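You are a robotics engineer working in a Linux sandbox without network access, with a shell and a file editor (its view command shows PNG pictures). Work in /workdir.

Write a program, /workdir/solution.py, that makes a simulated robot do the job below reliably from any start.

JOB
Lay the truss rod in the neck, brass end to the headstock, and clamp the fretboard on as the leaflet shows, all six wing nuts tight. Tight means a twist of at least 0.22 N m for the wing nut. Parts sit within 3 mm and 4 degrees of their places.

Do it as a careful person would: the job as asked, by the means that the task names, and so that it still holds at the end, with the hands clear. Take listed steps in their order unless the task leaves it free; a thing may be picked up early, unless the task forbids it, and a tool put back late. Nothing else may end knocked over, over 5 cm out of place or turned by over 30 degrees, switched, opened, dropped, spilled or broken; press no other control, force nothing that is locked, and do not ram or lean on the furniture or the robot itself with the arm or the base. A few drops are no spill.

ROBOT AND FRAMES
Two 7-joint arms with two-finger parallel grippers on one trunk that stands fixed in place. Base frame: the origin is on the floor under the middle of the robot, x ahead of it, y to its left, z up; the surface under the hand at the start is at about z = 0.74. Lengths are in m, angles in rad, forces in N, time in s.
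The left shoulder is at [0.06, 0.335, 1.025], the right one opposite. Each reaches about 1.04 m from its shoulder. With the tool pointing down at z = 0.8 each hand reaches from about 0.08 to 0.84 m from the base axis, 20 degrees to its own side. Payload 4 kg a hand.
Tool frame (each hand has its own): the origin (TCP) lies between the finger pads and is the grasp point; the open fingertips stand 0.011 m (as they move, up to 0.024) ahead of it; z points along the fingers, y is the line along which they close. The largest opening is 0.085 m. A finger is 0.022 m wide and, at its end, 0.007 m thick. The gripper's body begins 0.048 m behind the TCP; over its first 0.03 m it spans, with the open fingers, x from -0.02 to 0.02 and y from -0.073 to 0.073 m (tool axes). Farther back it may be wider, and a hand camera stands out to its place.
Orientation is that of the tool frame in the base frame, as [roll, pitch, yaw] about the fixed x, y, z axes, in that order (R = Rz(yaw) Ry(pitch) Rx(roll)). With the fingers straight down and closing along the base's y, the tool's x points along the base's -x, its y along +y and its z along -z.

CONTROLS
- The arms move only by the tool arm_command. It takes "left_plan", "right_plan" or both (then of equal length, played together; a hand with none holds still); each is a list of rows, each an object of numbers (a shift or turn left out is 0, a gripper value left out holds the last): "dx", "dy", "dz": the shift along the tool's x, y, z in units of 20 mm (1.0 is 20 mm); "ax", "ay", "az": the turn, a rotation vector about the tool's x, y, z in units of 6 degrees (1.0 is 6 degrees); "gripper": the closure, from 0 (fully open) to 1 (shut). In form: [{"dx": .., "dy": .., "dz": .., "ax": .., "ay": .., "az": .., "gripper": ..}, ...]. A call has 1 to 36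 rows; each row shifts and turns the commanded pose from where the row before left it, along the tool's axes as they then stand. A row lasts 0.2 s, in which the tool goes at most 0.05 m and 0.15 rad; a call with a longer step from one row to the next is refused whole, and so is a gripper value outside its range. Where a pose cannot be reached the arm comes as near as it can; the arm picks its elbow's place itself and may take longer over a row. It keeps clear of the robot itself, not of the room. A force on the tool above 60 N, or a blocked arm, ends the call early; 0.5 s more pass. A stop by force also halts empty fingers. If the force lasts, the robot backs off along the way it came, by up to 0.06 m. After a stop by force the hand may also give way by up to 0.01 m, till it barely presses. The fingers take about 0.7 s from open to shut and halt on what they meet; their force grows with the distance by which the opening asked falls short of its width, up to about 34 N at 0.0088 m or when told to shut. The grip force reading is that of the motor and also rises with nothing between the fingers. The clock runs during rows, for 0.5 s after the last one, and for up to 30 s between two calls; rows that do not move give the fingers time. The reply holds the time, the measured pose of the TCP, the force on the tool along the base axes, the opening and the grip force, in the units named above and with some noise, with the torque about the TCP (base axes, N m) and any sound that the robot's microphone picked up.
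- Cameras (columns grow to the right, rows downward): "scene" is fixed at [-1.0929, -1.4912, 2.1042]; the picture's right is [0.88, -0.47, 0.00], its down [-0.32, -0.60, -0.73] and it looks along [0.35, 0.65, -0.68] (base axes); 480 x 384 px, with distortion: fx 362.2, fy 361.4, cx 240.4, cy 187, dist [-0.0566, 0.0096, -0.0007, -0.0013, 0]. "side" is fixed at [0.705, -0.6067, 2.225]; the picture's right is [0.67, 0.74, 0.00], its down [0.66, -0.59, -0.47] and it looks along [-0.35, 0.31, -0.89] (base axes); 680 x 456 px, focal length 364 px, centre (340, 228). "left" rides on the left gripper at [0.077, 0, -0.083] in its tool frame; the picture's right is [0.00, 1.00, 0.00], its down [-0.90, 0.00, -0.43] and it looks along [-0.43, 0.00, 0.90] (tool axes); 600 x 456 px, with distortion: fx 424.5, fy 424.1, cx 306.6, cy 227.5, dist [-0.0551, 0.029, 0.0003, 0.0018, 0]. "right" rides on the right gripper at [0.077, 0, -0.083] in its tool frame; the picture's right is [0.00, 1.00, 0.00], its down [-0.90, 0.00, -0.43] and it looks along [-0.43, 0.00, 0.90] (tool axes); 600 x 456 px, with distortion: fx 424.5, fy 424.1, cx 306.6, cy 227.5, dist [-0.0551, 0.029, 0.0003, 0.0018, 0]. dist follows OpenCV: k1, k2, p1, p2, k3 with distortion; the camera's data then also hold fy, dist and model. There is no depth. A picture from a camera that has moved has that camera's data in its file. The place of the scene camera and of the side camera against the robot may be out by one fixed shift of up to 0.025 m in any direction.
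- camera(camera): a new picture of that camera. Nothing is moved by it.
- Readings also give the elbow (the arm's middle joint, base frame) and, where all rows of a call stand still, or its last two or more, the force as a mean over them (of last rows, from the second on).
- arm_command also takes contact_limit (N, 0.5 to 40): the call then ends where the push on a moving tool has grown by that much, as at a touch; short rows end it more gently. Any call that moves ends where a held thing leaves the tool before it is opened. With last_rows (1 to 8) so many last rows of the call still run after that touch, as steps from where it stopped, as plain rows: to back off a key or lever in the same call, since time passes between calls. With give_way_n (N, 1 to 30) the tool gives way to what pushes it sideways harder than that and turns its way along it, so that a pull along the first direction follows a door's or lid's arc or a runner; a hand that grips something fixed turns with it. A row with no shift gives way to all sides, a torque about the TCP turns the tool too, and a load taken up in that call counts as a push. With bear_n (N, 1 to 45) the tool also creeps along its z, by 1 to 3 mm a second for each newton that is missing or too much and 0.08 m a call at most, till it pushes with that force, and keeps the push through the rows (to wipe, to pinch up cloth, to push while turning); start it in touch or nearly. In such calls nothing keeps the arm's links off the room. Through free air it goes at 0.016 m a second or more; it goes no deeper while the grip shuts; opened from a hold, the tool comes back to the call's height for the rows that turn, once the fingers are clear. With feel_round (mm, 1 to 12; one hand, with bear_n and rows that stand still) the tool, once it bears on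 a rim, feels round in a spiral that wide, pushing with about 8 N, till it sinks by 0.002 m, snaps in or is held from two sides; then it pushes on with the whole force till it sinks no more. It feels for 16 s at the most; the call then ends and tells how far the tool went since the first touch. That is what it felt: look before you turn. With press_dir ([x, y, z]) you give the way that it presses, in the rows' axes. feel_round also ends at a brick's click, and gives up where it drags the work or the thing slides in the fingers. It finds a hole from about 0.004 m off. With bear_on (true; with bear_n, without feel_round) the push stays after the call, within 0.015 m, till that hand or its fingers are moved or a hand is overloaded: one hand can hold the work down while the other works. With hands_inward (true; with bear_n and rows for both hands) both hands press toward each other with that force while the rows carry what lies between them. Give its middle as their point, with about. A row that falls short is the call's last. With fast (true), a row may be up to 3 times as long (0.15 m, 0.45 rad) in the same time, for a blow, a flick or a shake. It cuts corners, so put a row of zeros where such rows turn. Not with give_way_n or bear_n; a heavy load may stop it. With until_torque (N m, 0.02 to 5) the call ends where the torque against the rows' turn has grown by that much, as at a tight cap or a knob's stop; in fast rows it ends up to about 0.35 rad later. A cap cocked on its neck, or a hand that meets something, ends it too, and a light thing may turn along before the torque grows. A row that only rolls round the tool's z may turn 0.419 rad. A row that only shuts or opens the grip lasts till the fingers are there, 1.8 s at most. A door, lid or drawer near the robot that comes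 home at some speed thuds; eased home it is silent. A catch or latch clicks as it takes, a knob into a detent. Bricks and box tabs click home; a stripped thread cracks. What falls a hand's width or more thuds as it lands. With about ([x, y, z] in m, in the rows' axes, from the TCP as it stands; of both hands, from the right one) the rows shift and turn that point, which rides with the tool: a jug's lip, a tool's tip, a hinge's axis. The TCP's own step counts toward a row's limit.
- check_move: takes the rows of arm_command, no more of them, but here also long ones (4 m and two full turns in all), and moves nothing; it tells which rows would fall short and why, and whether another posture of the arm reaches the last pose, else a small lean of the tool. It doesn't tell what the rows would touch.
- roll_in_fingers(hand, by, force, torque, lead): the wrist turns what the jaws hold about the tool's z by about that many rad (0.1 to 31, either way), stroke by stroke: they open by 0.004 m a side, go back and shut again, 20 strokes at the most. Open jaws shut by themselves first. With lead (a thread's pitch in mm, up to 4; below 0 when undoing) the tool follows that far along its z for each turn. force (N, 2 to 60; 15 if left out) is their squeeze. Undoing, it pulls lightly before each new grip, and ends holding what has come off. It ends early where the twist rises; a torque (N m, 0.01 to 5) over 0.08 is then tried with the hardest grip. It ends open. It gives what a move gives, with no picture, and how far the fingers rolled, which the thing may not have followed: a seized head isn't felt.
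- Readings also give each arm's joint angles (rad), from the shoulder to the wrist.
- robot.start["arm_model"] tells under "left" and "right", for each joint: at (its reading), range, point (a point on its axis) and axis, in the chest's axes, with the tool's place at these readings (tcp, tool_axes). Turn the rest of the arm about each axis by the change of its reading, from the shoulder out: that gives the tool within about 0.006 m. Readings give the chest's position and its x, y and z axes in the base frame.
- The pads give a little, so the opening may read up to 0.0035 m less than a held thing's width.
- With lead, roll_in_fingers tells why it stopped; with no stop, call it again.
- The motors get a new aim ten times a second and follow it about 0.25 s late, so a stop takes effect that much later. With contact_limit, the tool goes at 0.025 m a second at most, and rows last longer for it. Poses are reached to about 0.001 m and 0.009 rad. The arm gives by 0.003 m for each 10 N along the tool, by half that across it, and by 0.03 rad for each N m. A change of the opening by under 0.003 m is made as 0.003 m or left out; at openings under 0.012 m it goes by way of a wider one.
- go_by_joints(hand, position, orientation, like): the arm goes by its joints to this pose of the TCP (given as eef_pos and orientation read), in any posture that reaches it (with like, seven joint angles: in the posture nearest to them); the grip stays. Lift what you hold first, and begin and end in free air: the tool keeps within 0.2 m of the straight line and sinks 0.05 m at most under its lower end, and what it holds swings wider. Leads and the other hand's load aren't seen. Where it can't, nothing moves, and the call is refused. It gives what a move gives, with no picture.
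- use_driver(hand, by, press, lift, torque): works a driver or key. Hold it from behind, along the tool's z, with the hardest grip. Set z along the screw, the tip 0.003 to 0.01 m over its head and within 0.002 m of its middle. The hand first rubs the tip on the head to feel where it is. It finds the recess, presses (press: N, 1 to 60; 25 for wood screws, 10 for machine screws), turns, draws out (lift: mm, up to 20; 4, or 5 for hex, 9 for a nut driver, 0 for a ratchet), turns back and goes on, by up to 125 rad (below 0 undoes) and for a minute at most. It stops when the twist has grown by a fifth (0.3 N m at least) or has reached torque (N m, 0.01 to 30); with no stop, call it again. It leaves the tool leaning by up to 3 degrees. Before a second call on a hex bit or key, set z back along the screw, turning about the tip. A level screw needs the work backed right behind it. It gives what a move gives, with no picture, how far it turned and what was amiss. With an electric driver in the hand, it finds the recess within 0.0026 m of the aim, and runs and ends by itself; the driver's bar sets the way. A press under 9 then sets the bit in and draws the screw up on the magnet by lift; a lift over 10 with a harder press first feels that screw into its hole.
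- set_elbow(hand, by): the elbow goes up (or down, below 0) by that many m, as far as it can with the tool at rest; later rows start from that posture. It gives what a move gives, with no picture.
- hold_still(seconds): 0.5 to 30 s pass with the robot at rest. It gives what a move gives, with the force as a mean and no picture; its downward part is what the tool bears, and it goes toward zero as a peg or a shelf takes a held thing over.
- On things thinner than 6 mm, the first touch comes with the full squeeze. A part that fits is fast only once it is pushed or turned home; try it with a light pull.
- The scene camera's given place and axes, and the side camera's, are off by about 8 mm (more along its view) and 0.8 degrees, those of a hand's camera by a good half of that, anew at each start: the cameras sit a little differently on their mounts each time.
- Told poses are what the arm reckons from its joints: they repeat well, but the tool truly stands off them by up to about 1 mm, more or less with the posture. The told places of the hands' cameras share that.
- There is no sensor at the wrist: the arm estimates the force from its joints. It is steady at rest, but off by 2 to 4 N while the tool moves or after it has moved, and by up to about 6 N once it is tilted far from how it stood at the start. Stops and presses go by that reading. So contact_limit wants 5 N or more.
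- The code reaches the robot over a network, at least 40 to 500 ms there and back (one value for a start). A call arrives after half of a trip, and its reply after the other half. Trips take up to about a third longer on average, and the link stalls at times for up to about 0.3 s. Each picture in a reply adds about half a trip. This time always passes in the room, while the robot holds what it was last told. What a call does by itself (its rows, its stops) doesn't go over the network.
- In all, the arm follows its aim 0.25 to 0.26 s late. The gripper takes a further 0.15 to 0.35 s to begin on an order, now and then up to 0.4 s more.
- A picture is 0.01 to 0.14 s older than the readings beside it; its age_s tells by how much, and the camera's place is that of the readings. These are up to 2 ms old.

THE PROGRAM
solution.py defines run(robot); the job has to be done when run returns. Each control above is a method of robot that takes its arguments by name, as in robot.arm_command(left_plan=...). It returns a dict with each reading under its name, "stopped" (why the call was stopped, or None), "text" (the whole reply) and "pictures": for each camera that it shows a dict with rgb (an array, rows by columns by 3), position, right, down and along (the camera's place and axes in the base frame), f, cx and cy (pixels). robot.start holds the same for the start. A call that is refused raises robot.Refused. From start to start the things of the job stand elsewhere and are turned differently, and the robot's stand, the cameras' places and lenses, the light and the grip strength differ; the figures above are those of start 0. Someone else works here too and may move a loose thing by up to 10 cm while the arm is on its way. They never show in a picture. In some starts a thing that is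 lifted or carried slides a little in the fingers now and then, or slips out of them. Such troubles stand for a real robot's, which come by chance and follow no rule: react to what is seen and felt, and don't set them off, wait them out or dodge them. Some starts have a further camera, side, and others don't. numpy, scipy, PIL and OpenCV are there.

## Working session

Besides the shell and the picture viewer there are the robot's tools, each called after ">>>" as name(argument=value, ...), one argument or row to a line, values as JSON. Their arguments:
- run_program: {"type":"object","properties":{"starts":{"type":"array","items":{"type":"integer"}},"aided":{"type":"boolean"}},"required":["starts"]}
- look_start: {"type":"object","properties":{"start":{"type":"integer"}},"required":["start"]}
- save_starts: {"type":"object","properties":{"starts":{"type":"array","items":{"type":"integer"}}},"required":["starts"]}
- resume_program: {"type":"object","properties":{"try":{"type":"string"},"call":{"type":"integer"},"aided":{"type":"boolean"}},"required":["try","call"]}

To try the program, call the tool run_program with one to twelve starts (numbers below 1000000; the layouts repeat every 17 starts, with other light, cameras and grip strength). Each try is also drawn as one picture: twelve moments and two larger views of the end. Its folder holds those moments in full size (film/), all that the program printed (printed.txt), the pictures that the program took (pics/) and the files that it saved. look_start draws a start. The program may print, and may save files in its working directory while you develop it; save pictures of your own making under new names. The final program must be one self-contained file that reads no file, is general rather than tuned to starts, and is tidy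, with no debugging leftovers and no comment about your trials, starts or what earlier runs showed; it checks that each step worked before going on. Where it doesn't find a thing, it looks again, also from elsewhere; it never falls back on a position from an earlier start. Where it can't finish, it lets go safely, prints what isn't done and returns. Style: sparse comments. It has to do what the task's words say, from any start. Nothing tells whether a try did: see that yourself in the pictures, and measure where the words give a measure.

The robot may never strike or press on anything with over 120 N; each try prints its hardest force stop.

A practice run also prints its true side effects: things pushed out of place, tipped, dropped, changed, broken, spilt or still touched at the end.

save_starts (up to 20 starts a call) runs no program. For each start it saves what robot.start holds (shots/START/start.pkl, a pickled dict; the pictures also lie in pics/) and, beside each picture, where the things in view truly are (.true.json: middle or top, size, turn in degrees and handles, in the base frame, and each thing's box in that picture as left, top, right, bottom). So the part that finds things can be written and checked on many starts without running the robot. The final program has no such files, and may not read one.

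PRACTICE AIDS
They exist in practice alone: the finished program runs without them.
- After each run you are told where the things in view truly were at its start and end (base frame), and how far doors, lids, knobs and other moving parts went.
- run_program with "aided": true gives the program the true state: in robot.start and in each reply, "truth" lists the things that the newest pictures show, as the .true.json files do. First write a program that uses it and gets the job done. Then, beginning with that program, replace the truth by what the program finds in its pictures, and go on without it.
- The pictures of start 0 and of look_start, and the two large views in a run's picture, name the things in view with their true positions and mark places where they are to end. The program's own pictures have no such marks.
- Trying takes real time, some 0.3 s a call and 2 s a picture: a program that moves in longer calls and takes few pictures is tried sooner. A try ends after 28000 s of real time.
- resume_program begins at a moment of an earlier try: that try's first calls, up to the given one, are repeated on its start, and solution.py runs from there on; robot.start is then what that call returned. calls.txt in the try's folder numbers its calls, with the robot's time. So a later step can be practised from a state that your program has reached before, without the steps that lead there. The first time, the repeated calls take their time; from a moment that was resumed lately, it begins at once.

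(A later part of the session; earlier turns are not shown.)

>>> run_program(
  starts=[2,3,4,6,7,10,11,12,13,15,16],
)

```text
start 2: the program ran to its end; ended at 92 s after 36 calls; force stops 0; side effects: none; picture: runs/028_start2/film.png
truly, at the start (base frame, m): blue truss rod middle [0.767, 0.288, 0.745], turned -88.0 degrees; slotted rosewood fretboard middle [0.69, 0.287, 0.76], turned -95.0 degrees; long maple caul middle [0.674, -0.21, 0.752], turned -92.0 degrees; brass locating pin middle [0.6, -0.292, 0.766], turned -90.0 degrees; brass locating pin middle [0.6, -0.348, 0.766], turned -90.0 degrees; red clamp bar middle [0.748, -0.031, 0.746], turned 7.0 degrees; red clamp bar middle [0.9, -0.296, 0.746], turned -169.0 degrees; red clamp bar middle [0.817, -0.347, 0.746], turned -26.0 degrees; wing nut middle [0.502, -0.462, 0.748], turned 50.0 degrees; wing nut middle [0.753, -0.461, 0.748], turned 152.0 degrees; wing nut middle [0.743, -0.194, 0.748], turned 116.0 degrees; wing nut middle [0.666, -0.502, 0.748], turned -155.0 degrees; short brace middle [0.567, -0.614, 0.745], turned 0.0 degrees; wing nut board middle [0.552, -0.32, 0.75], turned -90.0 degrees; neck clamping jig middle [0.557, 0.14, 0.79], turned -90.0 degrees; short brace middle [0.587, -0.658, 0.745], turned 3.0 degrees
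truly, at the end (base frame, m): blue truss rod middle [0.767, 0.288, 0.745], turned -88.0 degrees; slotted rosewood fretboard middle [0.69, 0.287, 0.76], turned -95.0 degrees; long maple caul middle [0.674, -0.21, 0.752], turned -92.0 degrees; red clamp bar middle [0.748, -0.031, 0.746], turned 7.0 degrees; red clamp bar middle [0.9, -0.296, 0.746], turned -169.0 degrees; red clamp bar middle [0.817, -0.347, 0.746], turned -26.0 degrees; wing nut middle [0.416, -0.381, 0.748], turned 71.0 degrees; wing nut middle [0.753, -0.461, 0.748], turned 152.0 degrees; wing nut middle [0.369, -0.216, 0.748], turned -84.0 degrees; neck clamping jig middle [0.557, 0.14, 0.79], turned -90.0 degrees; fretboard rest middle [0.69, 0.287, 0.748], turned -95.0 degrees; short tone bar middle [0.432, -0.658, 0.747], turned 2.0 degrees; leaflet middle [0.891, 0.055, 0.873], turned -90.0 degrees; long tone bar middle [0.442, -0.702, 0.747], turned -1.0 degrees; short brace middle [0.567, -0.614, 0.745], turned 0.0 degrees; wing nut board middle [0.552, -0.32, 0.75], turned -90.0 degrees
== checkpoint setup call 36 t=91

start 3: the program ran to its end; ended at 75 s after 36 calls; force stops 0; side effects: none; picture: runs/028_start3/film.png
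truly, at the start (base frame, m): blue truss rod middle [0.753, 0.327, 0.745], turned -90.0 degrees; slotted rosewood fretboard middle [0.679, 0.334, 0.76], turned -88.0 degrees; long maple caul middle [0.667, -0.153, 0.752], turned -91.0 degrees; brass locating pin middle [0.563, -0.274, 0.766], turned -82.0 degrees; brass locating pin middle [0.571, -0.329, 0.766], turned -82.0 degrees; red clamp bar middle [0.756, 0.029, 0.746], turned 0.0 degrees; red clamp bar middle [0.727, -0.183, 0.746], turned -4.0 degrees; red clamp bar middle [0.818, -0.298, 0.746], turned 138.0 degrees; wing nut middle [0.389, -0.119, 0.748], turned -82.0 degrees; wing nut middle [0.501, -0.237, 0.757], turned -87.0 degrees; wing nut middle [0.514, -0.364, 0.757], turned 114.0 degrees; wing nut middle [0.787, -0.19, 0.748], turned 105.0 degrees; wing nut board middle [0.52, -0.308, 0.75], turned -82.0 degrees; short brace middle [0.567, -0.564, 0.745], turned 0.0 degrees; neck clamping jig middle [0.557, 0.19, 0.79], turned -90.0 degrees; short brace middle [0.587, -0.608, 0.745], turned 3.0 degrees
truly, at the end (base frame, m): blue truss rod middle [0.753, 0.327, 0.745], turned -90.0 degrees; slotted rosewood fretboard middle [0.679, 0.334, 0.76], turned -88.0 degrees; long maple caul middle [0.667, -0.153, 0.752], turned -91.0 degrees; red clamp bar middle [0.756, 0.029, 0.746], turned 0.0 degrees; red clamp bar middle [0.727, -0.183, 0.746], turned -4.0 degrees; red clamp bar middle [0.818, -0.298, 0.746], turned 138.0 degrees; wing nut middle [0.38, -0.385, 0.748], turned 40.0 degrees; neck clamping jig middle [0.557, 0.19, 0.79], turned -90.0 degrees; fretboard rest middle [0.679, 0.334, 0.748], turned -88.0 degrees; short tone bar middle [0.432, -0.608, 0.747], turned 2.0 degrees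; long tone bar middle [0.442, -0.652, 0.747], turned -1.0 degrees; red-marked cross brace middle [0.497, -0.698, 0.747], turned 0.0 degrees; leaflet middle [0.889, 0.08, 0.873], turned -92.0 degrees; wing nut board middle [0.52, -0.308, 0.75], turned -82.0 degrees
== checkpoint setup call 36 t=75

start 4: the program ran to its end; ended at 90 s after 36 calls; force stops 0; side effects: none; picture: runs/028_start4/film.png
truly, at the start (base frame, m): blue truss rod middle [0.746, 0.335, 0.745], turned -92.0 degrees; slotted rosewood fretboard middle [0.679, 0.375, 0.76], turned -91.0 degrees; long maple caul middle [0.674, -0.137, 0.752], turned -89.0 degrees; brass locating pin middle [0.6, -0.242, 0.766], turned -90.0 degrees; brass locating pin middle [0.6, -0.298, 0.766], turned -90.0 degrees; red clamp bar middle [0.757, 0.033, 0.746], turned -178.0 degrees; red clamp bar middle [0.892, -0.2, 0.746], turned -130.0 degrees; red clamp bar middle [0.889, -0.343, 0.746], turned -117.0 degrees; wing nut middle [0.598, -0.445, 0.748], turned -92.0 degrees; wing nut middle [0.532, -0.235, 0.757], turned 3.0 degrees; wing nut middle [0.398, -0.244, 0.748], turned -75.0 degrees; wing nut middle [0.464, -0.416, 0.748], turned 0.0 degrees; wing nut middle [0.738, -0.12, 0.748], turned 106.0 degrees; wing nut middle [0.759, -0.193, 0.748], turned 56.0 degrees; neck clamping jig middle [0.557, 0.19, 0.79], turned -90.0 degrees; wing nut board middle [0.552, -0.27, 0.75], turned -90.0 degrees
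truly, at the end (base frame, m): blue truss rod middle [0.746, 0.335, 0.745], turned -92.0 degrees; slotted rosewood fretboard middle [0.679, 0.375, 0.76], turned -91.0 degrees; long maple caul middle [0.674, -0.137, 0.752], turned -89.0 degrees; red clamp bar middle [0.757, 0.033, 0.746], turned -178.0 degrees; red clamp bar middle [0.892, -0.2, 0.746], turned -130.0 degrees; red clamp bar middle [0.889, -0.343, 0.746], turned -117.0 degrees; wing nut middle [0.598, -0.445, 0.748], turned -92.0 degrees; wing nut middle [0.398, -0.244, 0.748], turned -75.0 degrees; wing nut middle [0.464, -0.416, 0.748], turned 0.0 degrees; fretboard rest middle [0.679, 0.375, 0.748], turned -91.0 degrees; neck clamping jig middle [0.557, 0.19, 0.79], turned -90.0 degrees; short tone bar middle [0.432, -0.608, 0.747], turned 2.0 degrees; long tone bar middle [0.442, -0.652, 0.747], turned -1.0 degrees; leaflet middle [0.891, 0.105, 0.873], turned -90.0 degrees; red-marked cross brace middle [0.497, -0.698, 0.747], turned 0.0 degrees
== checkpoint setup call 36 t=89

start 6: the program ran to its end; ended at 78 s after 36 calls; force stops 0; side effects: none; picture: runs/028_start6/film.png
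truly, at the start (base frame, m): blue truss rod middle [0.76, 0.308, 0.745], turned -93.0 degrees; slotted rosewood fretboard middle [0.683, 0.377, 0.76], turned -87.0 degrees; long maple caul middle [0.67, -0.136, 0.752], turned -90.0 degrees; brass locating pin middle [0.596, -0.236, 0.766], turned -88.0 degrees; brass locating pin middle [0.599, -0.292, 0.766], turned -88.0 degrees; red clamp bar middle [0.754, 0.013, 0.746], turned 8.0 degrees; red clamp bar middle [0.738, -0.172, 0.746], turned -6.0 degrees; red clamp bar middle [0.839, -0.245, 0.746], turned -168.0 degrees; wing nut middle [0.388, -0.08, 0.748], turned -91.0 degrees; wing nut middle [0.776, -0.285, 0.748], turned 43.0 degrees; wing nut middle [0.568, -0.398, 0.748], turned 3.0 degrees; wing nut middle [0.498, -0.395, 0.748], turned 9.0 degrees; wing nut middle [0.355, -0.154, 0.748], turned 99.0 degrees; wing nut middle [0.345, -0.22, 0.748], turned 32.0 degrees; wing nut board middle [0.549, -0.266, 0.75], turned -88.0 degrees; neck clamping jig middle [0.557, 0.19, 0.79], turned -90.0 degrees
truly, at the end (base frame, m): blue truss rod middle [0.76, 0.308, 0.745], turned -93.0 degrees; slotted rosewood fretboard middle [0.683, 0.377, 0.76], turned -87.0 degrees; long maple caul middle [0.67, -0.136, 0.752], turned -90.0 degrees; red clamp bar middle [0.754, 0.013, 0.746], turned 8.0 degrees; red clamp bar middle [0.738, -0.172, 0.746], turned -6.0 degrees; red clamp bar middle [0.839, -0.245, 0.746], turned -168.0 degrees; wing nut middle [0.388, -0.08, 0.748], turned -91.0 degrees; wing nut middle [0.776, -0.285, 0.748], turned 43.0 degrees; wing nut middle [0.568, -0.398, 0.748], turned 3.0 degrees; wing nut middle [0.498, -0.395, 0.748], turned 9.0 degrees; wing nut middle [0.355, -0.154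, 0.748], turned 99.0 degrees; wing nut middle [0.345, -0.22, 0.748], turned 32.0 degrees; neck clamping jig middle [0.557, 0.19, 0.79], turned -90.0 degrees; fretboard rest middle [0.683, 0.377, 0.748], turned -87.0 degrees; short tone bar middle [0.432, -0.608, 0.747], turned 2.0 degrees; long tone bar middle [0.442, -0.652, 0.747], turned -1.0 degrees
== checkpoint setup call 36 t=78

start 7: the program ran to its end; ended at 84 s after 36 calls; force stops 0; side effects: none; picture: runs/028_start7/film.png
truly, at the start (base frame, m): blue truss rod middle [0.74, 0.205, 0.745], turned -91.0 degrees; slotted rosewood fretboard middle [0.681, 0.29, 0.76], turned -90.0 degrees; long maple caul middle [0.686, -0.235, 0.752], turned -88.0 degrees; brass locating pin middle [0.6, -0.342, 0.766], turned -90.0 degrees; brass locating pin middle [0.6, -0.398, 0.766], turned -90.0 degrees; red clamp bar middle [0.754, -0.118, 0.746], turned -3.0 degrees; red clamp bar middle [0.839, -0.243, 0.746], turned -89.0 degrees; red clamp bar middle [0.503, -0.522, 0.746], turned -88.0 degrees; wing nut middle [0.309, -0.333, 0.748], turned 27.0 degrees; wing nut middle [0.399, -0.083, 0.748], turned 151.0 degrees; wing nut middle [0.674, -0.524, 0.748], turned -59.0 degrees; wing nut middle [0.783, -0.369, 0.748], turned 70.0 degrees; wing nut middle [0.791, -0.303, 0.748], turned 160.0 degrees; wing nut middle [0.91, -0.29, 0.748], turned -156.0 degrees; neck clamping jig middle [0.557, 0.09, 0.79], turned -90.0 degrees; wing nut board middle [0.552, -0.37, 0.75], turned -90.0 degrees
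truly, at the end (base frame, m): blue truss rod middle [0.74, 0.205, 0.745], turned -91.0 degrees; slotted rosewood fretboard middle [0.681, 0.29, 0.76], turned -90.0 degrees; long maple caul middle [0.686, -0.235, 0.752], turned -88.0 degrees; red clamp bar middle [0.754, -0.118, 0.746], turned -3.0 degrees; red clamp bar middle [0.839, -0.243, 0.746], turned -89.0 degrees; red clamp bar middle [0.503, -0.522, 0.746], turned -88.0 degrees; wing nut middle [0.309, -0.333, 0.748], turned 27.0 degrees; wing nut middle [0.674, -0.524, 0.748], turned -59.0 degrees; wing nut middle [0.783, -0.369, 0.748], turned 70.0 degrees; wing nut middle [0.791, -0.303, 0.748], turned 160.0 degrees; wing nut middle [0.91, -0.29, 0.748], turned -156.0 degrees; neck clamping jig middle [0.557, 0.09, 0.79], turned -90.0 degrees; fretboard rest middle [0.681, 0.29, 0.748], turned -90.0 degrees; leaflet middle [0.888, 0.008, 0.873], turned -89.0 degrees; short tone bar middle [0.432, -0.708, 0.747], turned 2.0 degrees; wing nut board middle [0.552, -0.37, 0.75], turned -90.0 degrees
== checkpoint setup call 36 t=84

start 10: the program ran to its end; ended at 79 s after 36 calls; force stops 0; side effects: none; picture: runs/028_start10/film.png
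truly, at the start (base frame, m): blue truss rod middle [0.761, 0.236, 0.745], turned -89.0 degrees; slotted rosewood fretboard middle [0.69, 0.275, 0.76], turned -86.0 degrees; long maple caul middle [0.668, -0.257, 0.752], turned -91.0 degrees; brass locating pin middle [0.582, -0.336, 0.766], turned -87.0 degrees; brass locating pin middle [0.584, -0.392, 0.766], turned -87.0 degrees; red clamp bar middle [0.754, -0.082, 0.746], turned -3.0 degrees; red clamp bar middle [0.919, -0.335, 0.746], turned -35.0 degrees; red clamp bar middle [0.548, -0.504, 0.746], turned 78.0 degrees; wing nut middle [0.409, -0.048, 0.748], turned -178.0 degrees; wing nut middle [0.327, -0.165, 0.748], turned 129.0 degrees; wing nut middle [0.363, -0.305, 0.748], turned 60.0 degrees; wing nut middle [0.797, -0.289, 0.748], turned -64.0 degrees; wing nut middle [0.738, -0.237, 0.748], turned 134.0 degrees; wing nut middle [0.734, -0.329, 0.748], turned -72.0 degrees; neck clamping jig middle [0.557, 0.09, 0.79], turned -90.0 degrees; wing nut board middle [0.535, -0.367, 0.75], turned -87.0 degrees
truly, at the end (base frame, m): blue truss rod middle [0.761, 0.236, 0.745], turned -89.0 degrees; slotted rosewood fretboard middle [0.69, 0.275, 0.76], turned -86.0 degrees; long maple caul middle [0.668, -0.257, 0.752], turned -91.0 degrees; red clamp bar middle [0.754, -0.082, 0.746], turned -3.0 degrees; red clamp bar middle [0.919, -0.335, 0.746], turned -35.0 degrees; red clamp bar middle [0.548, -0.504, 0.746], turned 78.0 degrees; wing nut middle [0.409, -0.048, 0.748], turned -178.0 degrees; wing nut middle [0.327, -0.165, 0.748], turned 129.0 degrees; wing nut middle [0.363, -0.305, 0.748], turned 60.0 degrees; wing nut middle [0.797, -0.289, 0.748], turned -64.0 degrees; wing nut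 middle [0.738, -0.237, 0.748], turned 134.0 degrees; neck clamping jig middle [0.557, 0.09, 0.79], turned -90.0 degrees; fretboard rest middle [0.69, 0.275, 0.748], turned -86.0 degrees; short tone bar middle [0.432, -0.708, 0.747], turned 2.0 degrees; wing nut board middle [0.535, -0.367, 0.75], turned -87.0 degrees; leaflet middle [0.894, -0.012, 0.873], turned -89.0 degrees
== checkpoint setup call 36 t=79

start 11: the program ran to its end; ended at 86 s after 36 calls; force stops 0; side effects: none; picture: runs/028_start11/film.png
truly, at the start (base frame, m): blue truss rod middle [0.758, 0.321, 0.745], turned -92.0 degrees; slotted rosewood fretboard middle [0.691, 0.347, 0.76], turned -87.0 degrees; long maple caul middle [0.68, -0.139, 0.752], turned -90.0 degrees; brass locating pin middle [0.579, -0.247, 0.766], turned -85.0 degrees; brass locating pin middle [0.584, -0.303, 0.766], turned -85.0 degrees; red clamp bar middle [0.751, 0.024, 0.746], turned -8.0 degrees; red clamp bar middle [0.747, -0.162, 0.746], turned -9.0 degrees; red clamp bar middle [0.745, -0.344, 0.746], turned -1.0 degrees; wing nut middle [0.906, -0.16, 0.748], turned -153.0 degrees; wing nut middle [0.486, -0.253, 0.757], turned -19.0 degrees; wing nut middle [0.377, -0.428, 0.748], turned 42.0 degrees; wing nut middle [0.656, -0.434, 0.748], turned 124.0 degrees; wing nut middle [0.908, -0.348, 0.748], turned -79.0 degrees; wing nut middle [0.592, -0.202, 0.757], turned 160.0 degrees; wing nut board middle [0.534, -0.28, 0.75], turned -85.0 degrees; neck clamping jig middle [0.557, 0.19, 0.79], turned -90.0 degrees
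truly, at the end (base frame, m): blue truss rod middle [0.758, 0.321, 0.745], turned -92.0 degrees; slotted rosewood fretboard middle [0.691, 0.347, 0.76], turned -87.0 degrees; long maple caul middle [0.68, -0.139, 0.752], turned -90.0 degrees; red clamp bar middle [0.751, 0.024, 0.746], turned -8.0 degrees; red clamp bar middle [0.747, -0.162, 0.746], turned -9.0 degrees; red clamp bar middle [0.745, -0.344, 0.746], turned -1.0 degrees; wing nut middle [0.906, -0.16, 0.748], turned -153.0 degrees; wing nut middle [0.486, -0.253, 0.757], turned -19.0 degrees; wing nut middle [0.377, -0.428, 0.748], turned 42.0 degrees; wing nut middle [0.656, -0.434, 0.748], turned 124.0 degrees; wing nut middle [0.908, -0.348, 0.748], turned -79.0 degrees; wing nut middle [0.592, -0.202, 0.757], turned 160.0 degrees; neck clamping jig middle [0.557, 0.19, 0.79], turned -90.0 degrees; fretboard rest middle [0.691, 0.347, 0.748], turned -87.0 degrees; short tone bar middle [0.432, -0.608, 0.747], turned 2.0 degrees; long tone bar middle [0.442, -0.652, 0.747], turned -1.0 degrees
== checkpoint setup call 36 t=86

start 12: the program ran to its end; ended at 79 s after 36 calls; force stops 0; side effects: none; picture: runs/028_start12/film.png
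truly, at the start (base frame, m): blue truss rod middle [0.765, 0.197, 0.745], turned -90.0 degrees; slotted rosewood fretboard middle [0.702, 0.203, 0.76], turned -87.0 degrees; long maple caul middle [0.68, -0.351, 0.752], turned -89.0 degrees; brass locating pin middle [0.594, -0.373, 0.766], turned -88.0 degrees; brass locating pin middle [0.596, -0.429, 0.766], turned -88.0 degrees; red clamp bar middle [0.741, -0.134, 0.746], turned 179.0 degrees; red clamp bar middle [0.896, -0.381, 0.746], turned -50.0 degrees; red clamp bar middle [0.749, -0.464, 0.746], turned 4.0 degrees; wing nut middle [0.422, -0.346, 0.748], turned 79.0 degrees; wing nut middle [0.902, -0.468, 0.748], turned 89.0 degrees; wing nut middle [0.554, -0.567, 0.748], turned -87.0 degrees; wing nut middle [0.344, -0.082, 0.748], turned -97.0 degrees; wing nut middle [0.757, -0.354, 0.748], turned 0.0 degrees; wing nut board middle [0.547, -0.402, 0.75], turned -88.0 degrees; neck clamping jig middle [0.557, 0.04, 0.79], turned -90.0 degrees; short brace middle [0.567, -0.714, 0.745], turned 0.0 degrees
truly, at the end (base frame, m): blue truss rod middle [0.765, 0.197, 0.745], turned -90.0 degrees; slotted rosewood fretboard middle [0.702, 0.203, 0.76], turned -87.0 degrees; long maple caul middle [0.68, -0.351, 0.752], turned -89.0 degrees; red clamp bar middle [0.896, -0.381, 0.746], turned -50.0 degrees; red clamp bar middle [0.749, -0.464, 0.746], turned 4.0 degrees; wing nut middle [0.294, -0.401, 0.748], turned -145.0 degrees; wing nut middle [0.422, -0.346, 0.748], turned 79.0 degrees; neck clamping jig middle [0.557, 0.04, 0.79], turned -90.0 degrees; fretboard rest middle [0.702, 0.203, 0.748], turned -87.0 degrees; leaflet middle [0.891, -0.045, 0.873], turned -90.0 degrees; wing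 nut board middle [0.547, -0.402, 0.75], turned -88.0 degrees; short tone bar middle [0.432, -0.758, 0.747], turned 2.0 degrees
== checkpoint setup call 36 t=79

start 13: the program ran to its end; ended at 83 s after 36 calls; force stops 0; side effects: none; picture: runs/028_start13/film.png
truly, at the start (base frame, m): blue truss rod middle [0.774, 0.214, 0.745], turned -91.0 degrees; slotted rosewood fretboard middle [0.687, 0.203, 0.76], turned -89.0 degrees; long maple caul middle [0.69, -0.348, 0.752], turned -92.0 degrees; brass locating pin middle [0.6, -0.392, 0.766], turned -90.0 degrees; brass locating pin middle [0.6, -0.448, 0.766], turned -90.0 degrees; red clamp bar middle [0.758, -0.105, 0.746], turned 6.0 degrees; red clamp bar middle [0.842, -0.373, 0.746], turned 112.0 degrees; red clamp bar middle [0.866, -0.452, 0.746], turned 98.0 degrees; wing nut middle [0.386, -0.14, 0.748], turned -92.0 degrees; wing nut middle [0.323, -0.333, 0.748], turned 141.0 degrees; wing nut middle [0.527, -0.597, 0.748], turned 76.0 degrees; wing nut middle [0.426, -0.353, 0.748], turned -110.0 degrees; wing nut middle [0.615, -0.538, 0.748], turned 95.0 degrees; wing nut board middle [0.552, -0.42, 0.75], turned -90.0 degrees; neck clamping jig middle [0.557, 0.04, 0.79], turned -90.0 degrees; short brace middle [0.567, -0.714, 0.745], turned 0.0 degrees
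truly, at the end (base frame, m): blue truss rod middle [0.774, 0.214, 0.745], turned -91.0 degrees; slotted rosewood fretboard middle [0.687, 0.203, 0.76], turned -89.0 degrees; long maple caul middle [0.69, -0.348, 0.752], turned -92.0 degrees; red clamp bar middle [0.758, -0.105, 0.746], turned 6.0 degrees; red clamp bar middle [0.842, -0.373, 0.746], turned 112.0 degrees; red clamp bar middle [0.866, -0.452, 0.746], turned 98.0 degrees; wing nut middle [0.386, -0.14, 0.748], turned -92.0 degrees; wing nut middle [0.323, -0.333, 0.748], turned 141.0 degrees; wing nut middle [0.426, -0.353, 0.748], turned -110.0 degrees; wing nut middle [0.352, -0.441, 0.748], turned 60.0 degrees; neck clamping jig middle [0.557, 0.04, 0.79], turned -90.0 degrees; fretboard rest middle [0.687, 0.203, 0.748], turned -89.0 degrees; wing nut board middle [0.552, -0.42, 0.75], turned -90.0 degrees; leaflet middle [0.897, -0.086, 0.873], turned -90.0 degrees; short tone bar middle [0.432, -0.758, 0.747], turned 2.0 degrees
== checkpoint setup call 36 t=83

start 15: the program ran to its end; ended at 90 s after 36 calls; force stops 0; side effects: none; picture: runs/028_start15/film.png
truly, at the start (base frame, m): blue truss rod middle [0.762, 0.235, 0.745], turned -90.0 degrees; slotted rosewood fretboard middle [0.699, 0.291, 0.76], turned -86.0 degrees; long maple caul middle [0.682, -0.285, 0.752], turned -93.0 degrees; brass locating pin middle [0.6, -0.342, 0.766], turned -90.0 degrees; brass locating pin middle [0.6, -0.398, 0.766], turned -90.0 degrees; red clamp bar middle [0.75, -0.128, 0.746], turned 1.0 degrees; red clamp bar middle [0.799, -0.325, 0.746], turned -65.0 degrees; red clamp bar middle [0.916, -0.379, 0.746], turned -176.0 degrees; wing nut middle [0.438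, -0.323, 0.748], turned -172.0 degrees; wing nut middle [0.781, -0.241, 0.748], turned 167.0 degrees; wing nut middle [0.397, -0.433, 0.748], turned -169.0 degrees; wing nut middle [0.584, -0.296, 0.757], turned -87.0 degrees; wing nut middle [0.531, -0.292, 0.757], turned -97.0 degrees; neck clamping jig middle [0.557, 0.09, 0.79], turned -90.0 degrees; fretboard rest middle [0.699, 0.291, 0.748], turned -86.0 degrees; wing nut board middle [0.552, -0.37, 0.75], turned -90.0 degrees
truly, at the end (base frame, m): blue truss rod middle [0.762, 0.235, 0.745], turned -90.0 degrees; slotted rosewood fretboard middle [0.699, 0.291, 0.76], turned -86.0 degrees; long maple caul middle [0.682, -0.285, 0.752], turned -93.0 degrees; red clamp bar middle [0.75, -0.128, 0.746], turned 1.0 degrees; red clamp bar middle [0.799, -0.325, 0.746], turned -65.0 degrees; red clamp bar middle [0.916, -0.379, 0.746], turned -176.0 degrees; wing nut middle [0.438, -0.323, 0.748], turned -172.0 degrees; wing nut middle [0.781, -0.241, 0.748], turned 167.0 degrees; wing nut middle [0.397, -0.433, 0.748], turned -169.0 degrees; wing nut middle [0.584, -0.296, 0.757], turned -87.0 degrees; neck clamping jig middle [0.557, 0.09, 0.79], turned -90.0 degrees; fretboard rest middle [0.699, 0.291, 0.748], turned -86.0 degrees; leaflet middle [0.885, 0.024, 0.873], turned -90.0 degrees; short tone bar middle [0.432, -0.708, 0.747], turned 2.0 degrees; wing nut board middle [0.552, -0.37, 0.75], turned -90.0 degrees; long tone bar middle [0.442, -0.752, 0.747], turned -1.0 degrees
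== checkpoint setup call 36 t=90

start 16: the program crashed; ended at 76 s after 35 calls; force stops 0; side effects: none; picture: runs/028_start16/film.png
truly, at the start (base frame, m): blue truss rod middle [0.751, 0.33, 0.745], turned -90.0 degrees; slotted rosewood fretboard middle [0.679, 0.296, 0.76], turned -92.0 degrees; long maple caul middle [0.678, -0.252, 0.752], turned -89.0 degrees; brass locating pin middle [0.6, -0.292, 0.766], turned -90.0 degrees; brass locating pin middle [0.6, -0.348, 0.766], turned -90.0 degrees; red clamp bar middle [0.751, -0.054, 0.746], turned -1.0 degrees; red clamp bar middle [0.744, -0.223, 0.746], turned 4.0 degrees; red clamp bar middle [0.878, -0.202, 0.746], turned -86.0 degrees; wing nut middle [0.57, -0.458, 0.748], turned -24.0 degrees; wing nut middle [0.404, -0.128, 0.748], turned 46.0 degrees; wing nut middle [0.805, -0.193, 0.748], turned -107.0 degrees; wing nut middle [0.788, -0.334, 0.748], turned 95.0 degrees; wing nut middle [0.846, -0.325, 0.748], turned -168.0 degrees; wing nut board middle [0.552, -0.32, 0.75], turned -90.0 degrees; neck clamping jig middle [0.557, 0.14, 0.79], turned -90.0 degrees; fretboard rest middle [0.679, 0.296, 0.748], turned -92.0 degrees
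truly, at the end (base frame, m): blue truss rod middle [0.751, 0.33, 0.745], turned -90.0 degrees; slotted rosewood fretboard middle [0.679, 0.296, 0.76], turned -92.0 degrees; long maple caul middle [0.678, -0.252, 0.752], turned -89.0 degrees; red clamp bar middle [0.751, -0.054, 0.746], turned -1.0 degrees; red clamp bar middle [0.744, -0.223, 0.746], turned 4.0 degrees; red clamp bar middle [0.878, -0.202, 0.746], turned -86.0 degrees; wing nut middle [0.57, -0.458, 0.748], turned -24.0 degrees; wing nut middle [0.788, -0.334, 0.748], turned 95.0 degrees; wing nut middle [0.304, -0.241, 0.748], turned -29.0 degrees; fretboard rest middle [0.679, 0.296, 0.748], turned -92.0 degrees; neck clamping jig middle [0.557, 0.14, 0.79], turned -90.0 degrees; short tone bar middle [0.432, -0.658, 0.747], turned 2.0 degrees; long tone bar middle [0.442, -0.702, 0.747], turned -1.0 degrees; leaflet middle [0.891, 0.055, 0.873], turned -90.0 degrees; wing nut board middle [0.552, -0.32, 0.75], turned -90.0 degrees; red-marked cross brace middle [0.497, -0.748, 0.747], turned 0.0 degrees
Traceback (most recent call last):
  File "solution.py", line 1525, in run
    c=Job(robot); c.set_up(); checkpoint(c,'setup')
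                  ~~~~~~~~^^
  File "solution.py", line 1096, in set_up
    self.calibrate([view for arm in self.arms[::-1] for view in self.calibration_views(arm)])
    ~~~~~~~~~~~~~~^^^^^^^^^^^^^^^^^^^^^^^^^^^^^^^^^^^^^^^^^^^^^^^^^^^^^^^^^^^^^^^^^^^^^^^^^^^
  File "solution.py", line 1139, in calibrate
    raise Trouble("the neck is not seen clearly")
<run_path>.Trouble: the neck is not seen clearly
```

```bash
nproc
```

```text
2
```

```bash
cd /workdir && ls && ls src dev && wc -l src/* && cat src/a_geometry.py src/b_views.py
```

```text
data
dev
pics
runs
shots
solution.py
src
start0
view
dev:
build.py
cal0.pkl
full.py
geo.py
lib0.py
m1.py
m2.py
m3.py
m4.py
m5.py
m6.py
m7.py
m8.py
mont.py
off.py
rec.py
sol.py
t1.py
t10.py
t11.py
t12.py
t13.py
t14.py
t15.py
t16.py
t17.py
t18.py
t19.py
t2.py
t20.py
t21.py
t3.py
t4.py
t5.py
t6.py
t7.py
t8.py
t9.py
truths.py
vs.py
zoom.py

src:
a_geometry.py
b_views.py
c_parts.py
d_find.py
e_arm.py
f_cell.py
g_handle.py
h_job.py
  169 src/a_geometry.py
  256 src/b_views.py
  140 src/c_parts.py
  214 src/d_find.py
  198 src/e_arm.py
  184 src/f_cell.py
  156 src/g_handle.py
  139 src/h_job.py
 1456 total
"""Lay a truss rod in a guitar neck and clamp the fretboard on. Lengths are in mm, angles in rad."""
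import functools
import itertools
from collections import namedtuple

import cv2
import numpy as np
from scipy import ndimage
from scipy.spatial.transform import Rotation

X, Y, Z = np.eye(3)
DEG = np.pi / 180
DOWN = np.diag([-1.0, 1.0, -1.0])


class Trouble(Exception):
    """A step did not work."""


# ---------------------------------------------------------------- geometry

def rot(vector):
    return Rotation.from_rotvec(np.asarray(vector, float)).as_matrix()


def rotvec(matrix):
    return Rotation.from_matrix(matrix[:3, :3]).as_rotvec()


def frame(position=(0, 0, 0), axes=np.eye(3)):
    pose = np.eye(4)
    pose[:3, :3], pose[:3, 3] = axes, position
    return pose


def flat(x, y, z, yaw):
    return frame((x, y, z), rot(Z * yaw))


def inv(pose):
    return frame(-pose[:3, :3].T @ pose[:3, 3], pose[:3, :3].T)


def carry(pose, points):
    return np.asarray(points, float) @ pose[:3, :3].T + pose[:3, 3]


def shifted(pose, shift):
    return frame(shift) @ pose


def nudged(pose, change):
    """The pose shifted and turned about its own origin, along the axes that it is given in."""
    return frame(pose[:3, 3] + change[:3], rot(change[3:]) @ pose[:3, :3])


def difference(pose, other):
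    """The change by which other has to be nudged to become pose."""
    return np.r_[pose[:3, 3] - other[:3, 3], rotvec(pose[:3, :3] @ other[:3, :3].T)]


def heading(pose):
    return np.arctan2(pose[1, 0], pose[0, 0])


def wrap(angle, period=2 * np.pi):
    return (angle + period / 2) % period - period / 2


def norm(vectors):
    return np.linalg.norm(vectors, axis=-1)


def unit(vectors):
    vectors = np.asarray(vectors, float)
    return vectors / np.maximum(norm(vectors), 1e-9)[..., None]


def angle_between(a, b):
    return np.arccos(np.clip(unit(a) @ unit(b), -1, 1))


def swing(a, b):
    """The least rotation that takes direction a to direction b."""
    return rot(unit(np.cross(a, b)) * angle_between(a, b))


class Box:
    def __init__(self, low, high, pose=np.eye(4)):
        low, high = np.minimum(low, high), np.maximum(low, high)
        self.half = (high - low) / 2
        self.pose = pose @ frame((low + high) / 2)

    def placed(self, pose):
        return Box(-self.half, self.half, pose @ self.pose)

    def distance(self, points):
        gap = np.abs(carry(inv(self.pose), points)) - self.half
        return norm(np.maximum(gap, 0)) + np.minimum(gap.max(-1), 0)

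    def grown(self, margin):
        return Box(-self.half - margin, self.half + margin, self.pose)

    def corners(self):
        return carry(self.pose, self.half * list(itertools.product((-1, 1), repeat=3)))

    def surface(self, step):
        ticks = [np.linspace(-h, h, int(2 * h / step) + 2) for h in self.half]
        grid = np.stack(np.meshgrid(*ticks), -1).reshape(-1, 3)
        return carry(self.pose, grid[(np.abs(grid) >= self.half - 1e-6).any(1)])

    def hides(self, eye, points, margin=0.0):
        to_box = inv(self.pose)
        start = carry(to_box, eye)
        way = carry(to_box, points) - start
        way[np.abs(way) < 1e-9] = 1e-9
        a, b = (-self.half - margin - start) / way, (self.half + margin - start) / way
        enter, leave = np.minimum(a, b).max(1), np.maximum(a, b).min(1)
        return (enter < leave) & (enter < 1) & (leave > 0)


class Obstacles:
    def __init__(self, boxes):
        self.boxes = boxes
        self.poses = np.array([inv(box.pose)[:3] for box in boxes])
        self.halves = np.array([box.half for box in boxes])

    def distances(self, points, chosen=slice(None)):
        local = self.poses[chosen, :, :3] @ points.T + self.poses[chosen, :, 3:]
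        gap = np.abs(local) - self.halves[chosen, :, None]
        return np.linalg.norm(np.maximum(gap, 0), axis=1) + np.minimum(gap.max(1), 0)

    def gap(self, clouds, pose, far=25.0):
        """The least distance to point clouds that ride on pose, up to far."""
        for cloud in clouds:
            points = carry(pose, cloud)
            middle = points.mean(0, keepdims=True)
            near = self.distances(middle)[:, 0] < norm(points - middle).max() + far
            far = min(far, self.distances(points, near).min(initial=far))
        return far


def fingertip(opening):
    """How far the fingertips stand ahead of the TCP."""
    return 24 - 0.93 * (57.15 - np.sqrt(57.15 ** 2 - (opening / 2 - 5) ** 2))


def finger_boxes(opening):
    tip, side = fingertip(opening), opening / 2
    boxes = []
    for s in (-1, 1):
        boxes += [Box((-11, s * side, tip - 38), (11, s * (side + 7), tip)),
                  Box((-8, s * (side + 6), tip - 42), (8, s * (side + 14), tip - 12)),
                  Box((-14, s * side, tip - 56), (14, s * (side + 22), tip - 40)),
                  Box((-20, s * side, tip - 85), (20, s * (side + 36), tip - 54))]
    return boxes


HAND_BODY = [Box((-22, -48, -80), (22, 48, -48)), Box((30, -28, -125), (108, 28, -68)),
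             Box((-42, -48, -220), (42, 48, -76)), Box((-50, -50, -360), (50, 50, -220))]


@functools.lru_cache(None)
def hand_clouds(opening):
    """Points on the hand, the fingertips first."""
    boxes = finger_boxes(opening)
    return [np.concatenate([box.surface(4) for box in boxes[0::4] + boxes[1::4]]),
            np.concatenate([box.grown(1).surface(9) for box in boxes[2::4] + boxes[3::4]]),
            *(box.grown(2).surface(12) for box in HAND_BODY)]


# ---------------------------------------------------------------- pictures and edge fitting

MOUNT = frame((77, 0, -83), Rotation.from_euler("zy", (90, -25.5), degrees=True).as_matrix())

# Colour changes across an edge, in a picture that is balanced so that the bench is (1, 1, 1).
DARKER = np.array([-1, -1, -1]) / 3
LESS_RED = np.array([-1.0, 1, 0])
LESS_BLUE = np.array([1.0, 0, -1])
LESS_YELLOW = np.array([0, -1.0, 1])
ANY = np.zeros(3)


class View:
    """A hand camera's picture. Its place follows the arm's calibration."""

    def __init__(self, arm, picture):
        self.arm, self.opening, self.rgb = arm, arm.opening, picture["rgb"]
        axes = np.array([picture["right"], picture["down"], picture["along"]], float).T
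        self.told = frame(np.array(picture["position"]) * 1000 - arm.offset, rot(rotvec(axes))) @ inv(MOUNT)
        self.focal = np.array([picture["f"], picture.get("fy", picture["f"])])
        self.centre = np.array([picture["cx"], picture["cy"]])
        self.lens = np.array(picture.get("dist", np.zeros(5)), float)
        self.size = np.array(self.rgb.shape[1::-1])

    @property
    def tool(self):
        return self.arm.base @ self.told

    @property
    def camera(self):
        return self.tool @ self.arm.mount

    @property
    def image(self):
        return self.rgb.astype(np.float32) / self.arm.bench_colour

    def pixels(self, local):
        k1, k2, p1, p2, k3 = self.lens
        x, y = np.clip(local[..., :2] / np.maximum(local[..., 2:], 1), -2, 2).T
        r2 = x * x + y * y
        gain = 1 + r2 * (k1 + r2 * (k2 + r2 * k3))
        bent = np.array([x * gain + 2 * p1 * x * y + p2 * (r2 + 2 * x * x),
                         y * gain + 2 * p2 * x * y + p1 * (r2 + 2 * y * y)]).T
        return bent * self.focal + self.centre

    def project(self, points):
        return self.pixels(carry(inv(self.camera), points))

    def on_level(self, uv, z):
        """Where the ray through a pixel meets a level plane."""
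        ray = np.r_[(uv - self.centre) / self.focal, 1]
        for _ in range(4):
            ray[:2] += (uv - self.pixels(ray * 100)) / self.focal
        ray = self.camera[:3, :3] @ ray
        return self.camera[:3, 3] + ray * (z - self.camera[2, 3]) / ray[2]

    def sees(self, points, blockers=(), border=4, fingers=True):
        uv = self.project(points)
        free = ((uv > border) & (uv < self.size - 1 - border)).all(-1)
        if fingers:
            blockers = [*blockers, *(box.placed(self.tool) for box in finger_boxes(self.opening))]
        for box in blockers:
            free[free] = ~box.hides(self.camera[:3, 3], points[free], 1.2)
        return free

    def free_mask(self, blockers=()):
        """1 where the picture shows something other than the blockers and the hand's own fingers."""
        mask = np.zeros(self.rgb.shape[:2], np.float32)
        mask[2:-2, 2:-2] = 1
        for box in [*blockers, *(box.placed(self.tool) for box in finger_boxes(self.opening))]:
            local = carry(inv(self.camera), box.grown(2).surface(max(box.half) / 2))
            if (local[:, 2] > 15).any():
                cv2.fillConvexPoly(mask, cv2.convexHull(np.int32(self.pixels(local[local[:, 2] > 15]))), 0)
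        return mask


def sample(image, uv):
    uv = uv.astype(np.float32)
    return cv2.remap(image, uv[..., 0], uv[..., 1], cv2.INTER_LINEAR, borderMode=cv2.BORDER_REPLICATE)


# Points on edges: the face's normal, the normal of the face beyond the edge, the colour change
# from the one to the other, and whether the edge counts only where it is an outline.
Edges = namedtuple("Edges", "point along face beyond colour outline")


def edges_at(points, along, face, beyond, colour, outline):
    columns = [np.broadcast_to(np.asarray(c, float), points.shape) for c in (along, face, beyond, colour)]
    return Edges(points, *columns, np.full(len(points), outline))


def line(a, b, face, beyond, colour, step=6.0, outline=False):
    a, b = np.array(a, float), np.array(b, float)
    count = max(2, int(norm(b - a) / step))
    points = a + (b - a) * ((np.arange(count) + 0.5) / count)[:, None]
    return edges_at(points, unit(b - a), face, beyond, colour, outline)


def ring(centre, radius, colour, hole=False, count=16, face=Z, outline=False):
    angles = np.arange(count) * 2 * np.pi / count
    out = np.c_[np.cos(angles), np.sin(angles), 0 * angles]
    return edges_at(np.add(centre, out * radius), np.cross(Z, out), face, -out if hole else out, colour, outline)


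def polygon(corners, z, colour, step=6.0, face=Z, outline=False):
    """The rim of a level face whose corners run anticlockwise."""
    ends = [np.array([x, y, z], float) for x, y in corners]
    return join(*(line(a + unit(b - a) * 2, b - unit(b - a) * 2, face, unit(np.cross(b - a, Z)), colour, step, outline)
                  for a, b in zip(ends, ends[1:] + ends[:1])))


def rectangle(x0, x1, half):
    return [(x0, -half), (x1, -half), (x1, half), (x0, half)]


def flanks(eye, foot, length, radius, colour, step=2.0):
    """The two outlines of an upright cylinder as seen from eye."""
    way = (eye - foot) * (1, 1, 0)
    cosine = min(radius / max(norm(way), 1e-6), 0.99)
    outs = [unit(way) * cosine + s * np.cross(Z, unit(way)) * np.sqrt(1 - cosine ** 2) for s in (-1, 1)]
    return join(*(line(foot + out * radius, foot + out * radius + Z * length, unit(way), out, colour, step)
                  for out in outs))


def join(*parts):
    return Edges(*(np.concatenate(column) for column in zip(*parts)))


def pick(edges, keep):
    return Edges(*(column[keep] for column in edges))


class Trace:
    """How strongly a picture shows a shape's edges near where a pose puts them. Without a pose the shape is the hand's."""

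    def __init__(self, view, shape, pose, reach, blockers=()):
        self.view = view
        placed = view.tool if pose is None else pose
        eye = carry(inv(placed), view.camera[:3, 3])
        edges = shape(eye) if callable(shape) else shape
        sight = unit(eye - edges.point)
        front, behind = (sight * edges.face).sum(1), (sight * edges.beyond).sum(1)
        keep = np.where(edges.outline, front * behind < 0, front > 0.1)
        keep &= view.sees(carry(placed, edges.point), blockers, fingers=pose is not None)
        edges, front, behind = pick(edges, keep), front[keep], behind[keep]
        self.edges, self.points = edges, edges.point
        if not len(self.points):
            return
        self.uv = view.project(carry(placed, edges.point))
        along = unit(view.project(carry(placed, edges.point + edges.along * 0.1)) - self.uv)
        outward = np.where((front > 0)[:, None], edges.beyond, edges.face)
        out = view.project(carry(placed, edges.point + outward * 0.1)) - self.uv
        self.across = along[:, ::-1] * (1, -1)
        self.across *= np.sign((self.across * out).sum(1))[:, None]
        self.offsets = np.arange(-2 * int(reach + 3), 2 * int(reach + 3) + 1) / 2
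        image = view.image
        spots = self.uv[:, None] + self.across[:, None] * self.offsets[:, None]
        profile = sum(sample(image, spots + along[:, None] * k) for k in (-1, 0, 1)) / 3
        slope = 2 * ndimage.gaussian_filter1d(profile, 1.6, axis=1, order=1)
        signed = (slope * edges.colour[:, None]).sum(2)
        strength = np.where(edges.colour.any(1)[:, None], signed, norm(slope) / 1.7)
        self.strength = np.maximum(strength, 0)
        self.level = ndimage.gaussian_filter1d(profile.mean(2), 4, axis=1) + 0.25
        self.settle(reach)

    def settle(self, reach):
        """Take the clearest edge near each point."""
        s = self.strength
        peak = np.zeros(s.shape, bool)
        peak[:, 2:-2] = (s[:, 2:-2] >= s[:, 1:-3]) & (s[:, 2:-2] > s[:, 3:-1])
        worth = s * peak * np.exp(-0.7 * (self.offsets / reach) ** 2) * (np.abs(self.offsets) <= reach)
        rows, best = np.arange(len(s)), np.clip(worth.argmax(1), 1, s.shape[1] - 2)
        a, b, c = s[rows, best - 1], s[rows, best], s[rows, best + 1]
        self.found = self.offsets[best] + np.clip(0.25 * (c - a) / np.maximum(2 * b - a - c, 1e-9), -0.25, 0.25)
        self.weight = np.clip((b / self.level[rows, best] - 0.008) / 0.03, 0, 1) * (worth.max(1) > 0)

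    def travel(self, pose):
        """How far across their edges the points move in the picture if the shape has this pose."""
        uv = self.view.project(carry(self.view.tool if pose is None else pose, self.points))
        return ((uv - self.uv) * self.across).sum(1)

    def misses(self, pose):
        return self.travel(pose) - self.found

    def agreement(self, pose, within=1.2):
        return (np.abs(self.misses(pose)) < within) * np.minimum(2 * self.weight, 1)


def traces(views, shape, pose, reach, blockers=()):
    made = (Trace(view, shape, pose, reach, blockers) for view in views)
    return [trace for trace in made if len(trace.points)]


def solve(misses, weights, spread, scale, start=None, rounds=4):
    """Robust least squares for parameters that are expected within spread of zero."""
    spread = np.asarray(spread, float)
    x = np.zeros(len(spread)) if start is None else start / np.maximum(spread, 1e-12)
    for _ in range(rounds):
        r = misses(x * spread)
        slopes = np.array([(misses((x + 1e-3 * e) * spread) - r) / 1e-3 if s else 0 * r
                           for e, s in zip(np.eye(len(x)), spread)]).T
        step = np.zeros(len(x))
        for _ in range(4):
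            w = 0.5 * weights / (1 + ((r + slopes @ step) / scale) ** 2)
            step = np.linalg.solve(slopes.T @ (w[:, None] * slopes) + np.eye(len(x)), -slopes.T @ (w * r) - x)
        x += step
    return x * spread


def search(views, shape, pose, span, blockers=()):
    """The best pose on a grid of level shifts and turns; span gives their extent along, across and round."""
    distance = min(norm(view.camera[:3, 3] - pose[:3, 3]) for view in views)
    pixel = distance / views[0].focal[0]
    found = traces(views, shape, pose, 4, blockers)
    if not found:
        return pose
    lever = max(norm(trace.points[:, :2]).max() for trace in found)
    extent = np.array([span[0], span[1], span[2] * lever])
    found = traces(views, shape, pose, min(norm(extent) / pixel + 2, 70), blockers)
    moves = [np.r_[pose[:3, 0], 0, 0, 0], np.r_[pose[:3, 1], 0, 0, 0], np.r_[0, 0, 0, Z / lever]]
    step = max(1.5 * pixel, extent.max() / 10)
    grid = np.array(list(itertools.product(*(np.arange(-(e // step), e // step + 1) * step for e in extent))))
    score = np.zeros(len(grid))
    for trace in found:
        slopes = np.array([trace.travel(nudged(pose, move)) for move in moves])
        seen = np.minimum(trace.strength / trace.level / 0.06, 1)
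        seen = ndimage.gaussian_filter1d(ndimage.maximum_filter1d(seen, 1 + 2 * int(step / pixel), axis=1), 1.5, axis=1)
        index = np.clip(np.round(2 * (grid @ slopes - trace.offsets[0])), 0, seen.shape[1] - 1).astype(int)
        score += seen[np.arange(len(seen)), index].sum(1)
    return nudged(pose, grid[np.argmax(score * (1 - 0.02 * norm(grid) / extent.max()))] @ moves)


def refine(views, shape, pose, spread, blockers=(), reaches=(5, 3, 2), about=None):
    """Fit a pose to the edges; spread is along and round the axes of about. Returns it with the edges' agreement."""
    about = pose if about is None else about
    local, change, found = inv(about) @ pose, np.zeros(6), []

    def changed(c):
        return about @ frame(c[:3], rot(c[3:])) @ local

    for reach in reaches:
        found = traces(views, shape, changed(change), reach, blockers)
        if not found:
            return pose, 0.0
        change = solve(lambda c: np.concatenate([t.misses(changed(c)) for t in found]),
                       np.concatenate([t.weight for t in found]), spread, reach / 4, change, 2)
    return changed(change), agreement(found, changed(change))


def agreement(found, pose):
    """The share of the edges in view that agree, of those that run along the part or of the others if that is less."""
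    agree = np.concatenate([t.agreement(pose) for t in found])
    along = np.concatenate([np.abs(t.edges.along[:, 0]) > 0.8 for t in found])
    return min(agree.sum() / max(len(agree), 20), *((agree[kind].sum() + 2) / (kind.sum() + 2) for kind in (along, ~along)))
```

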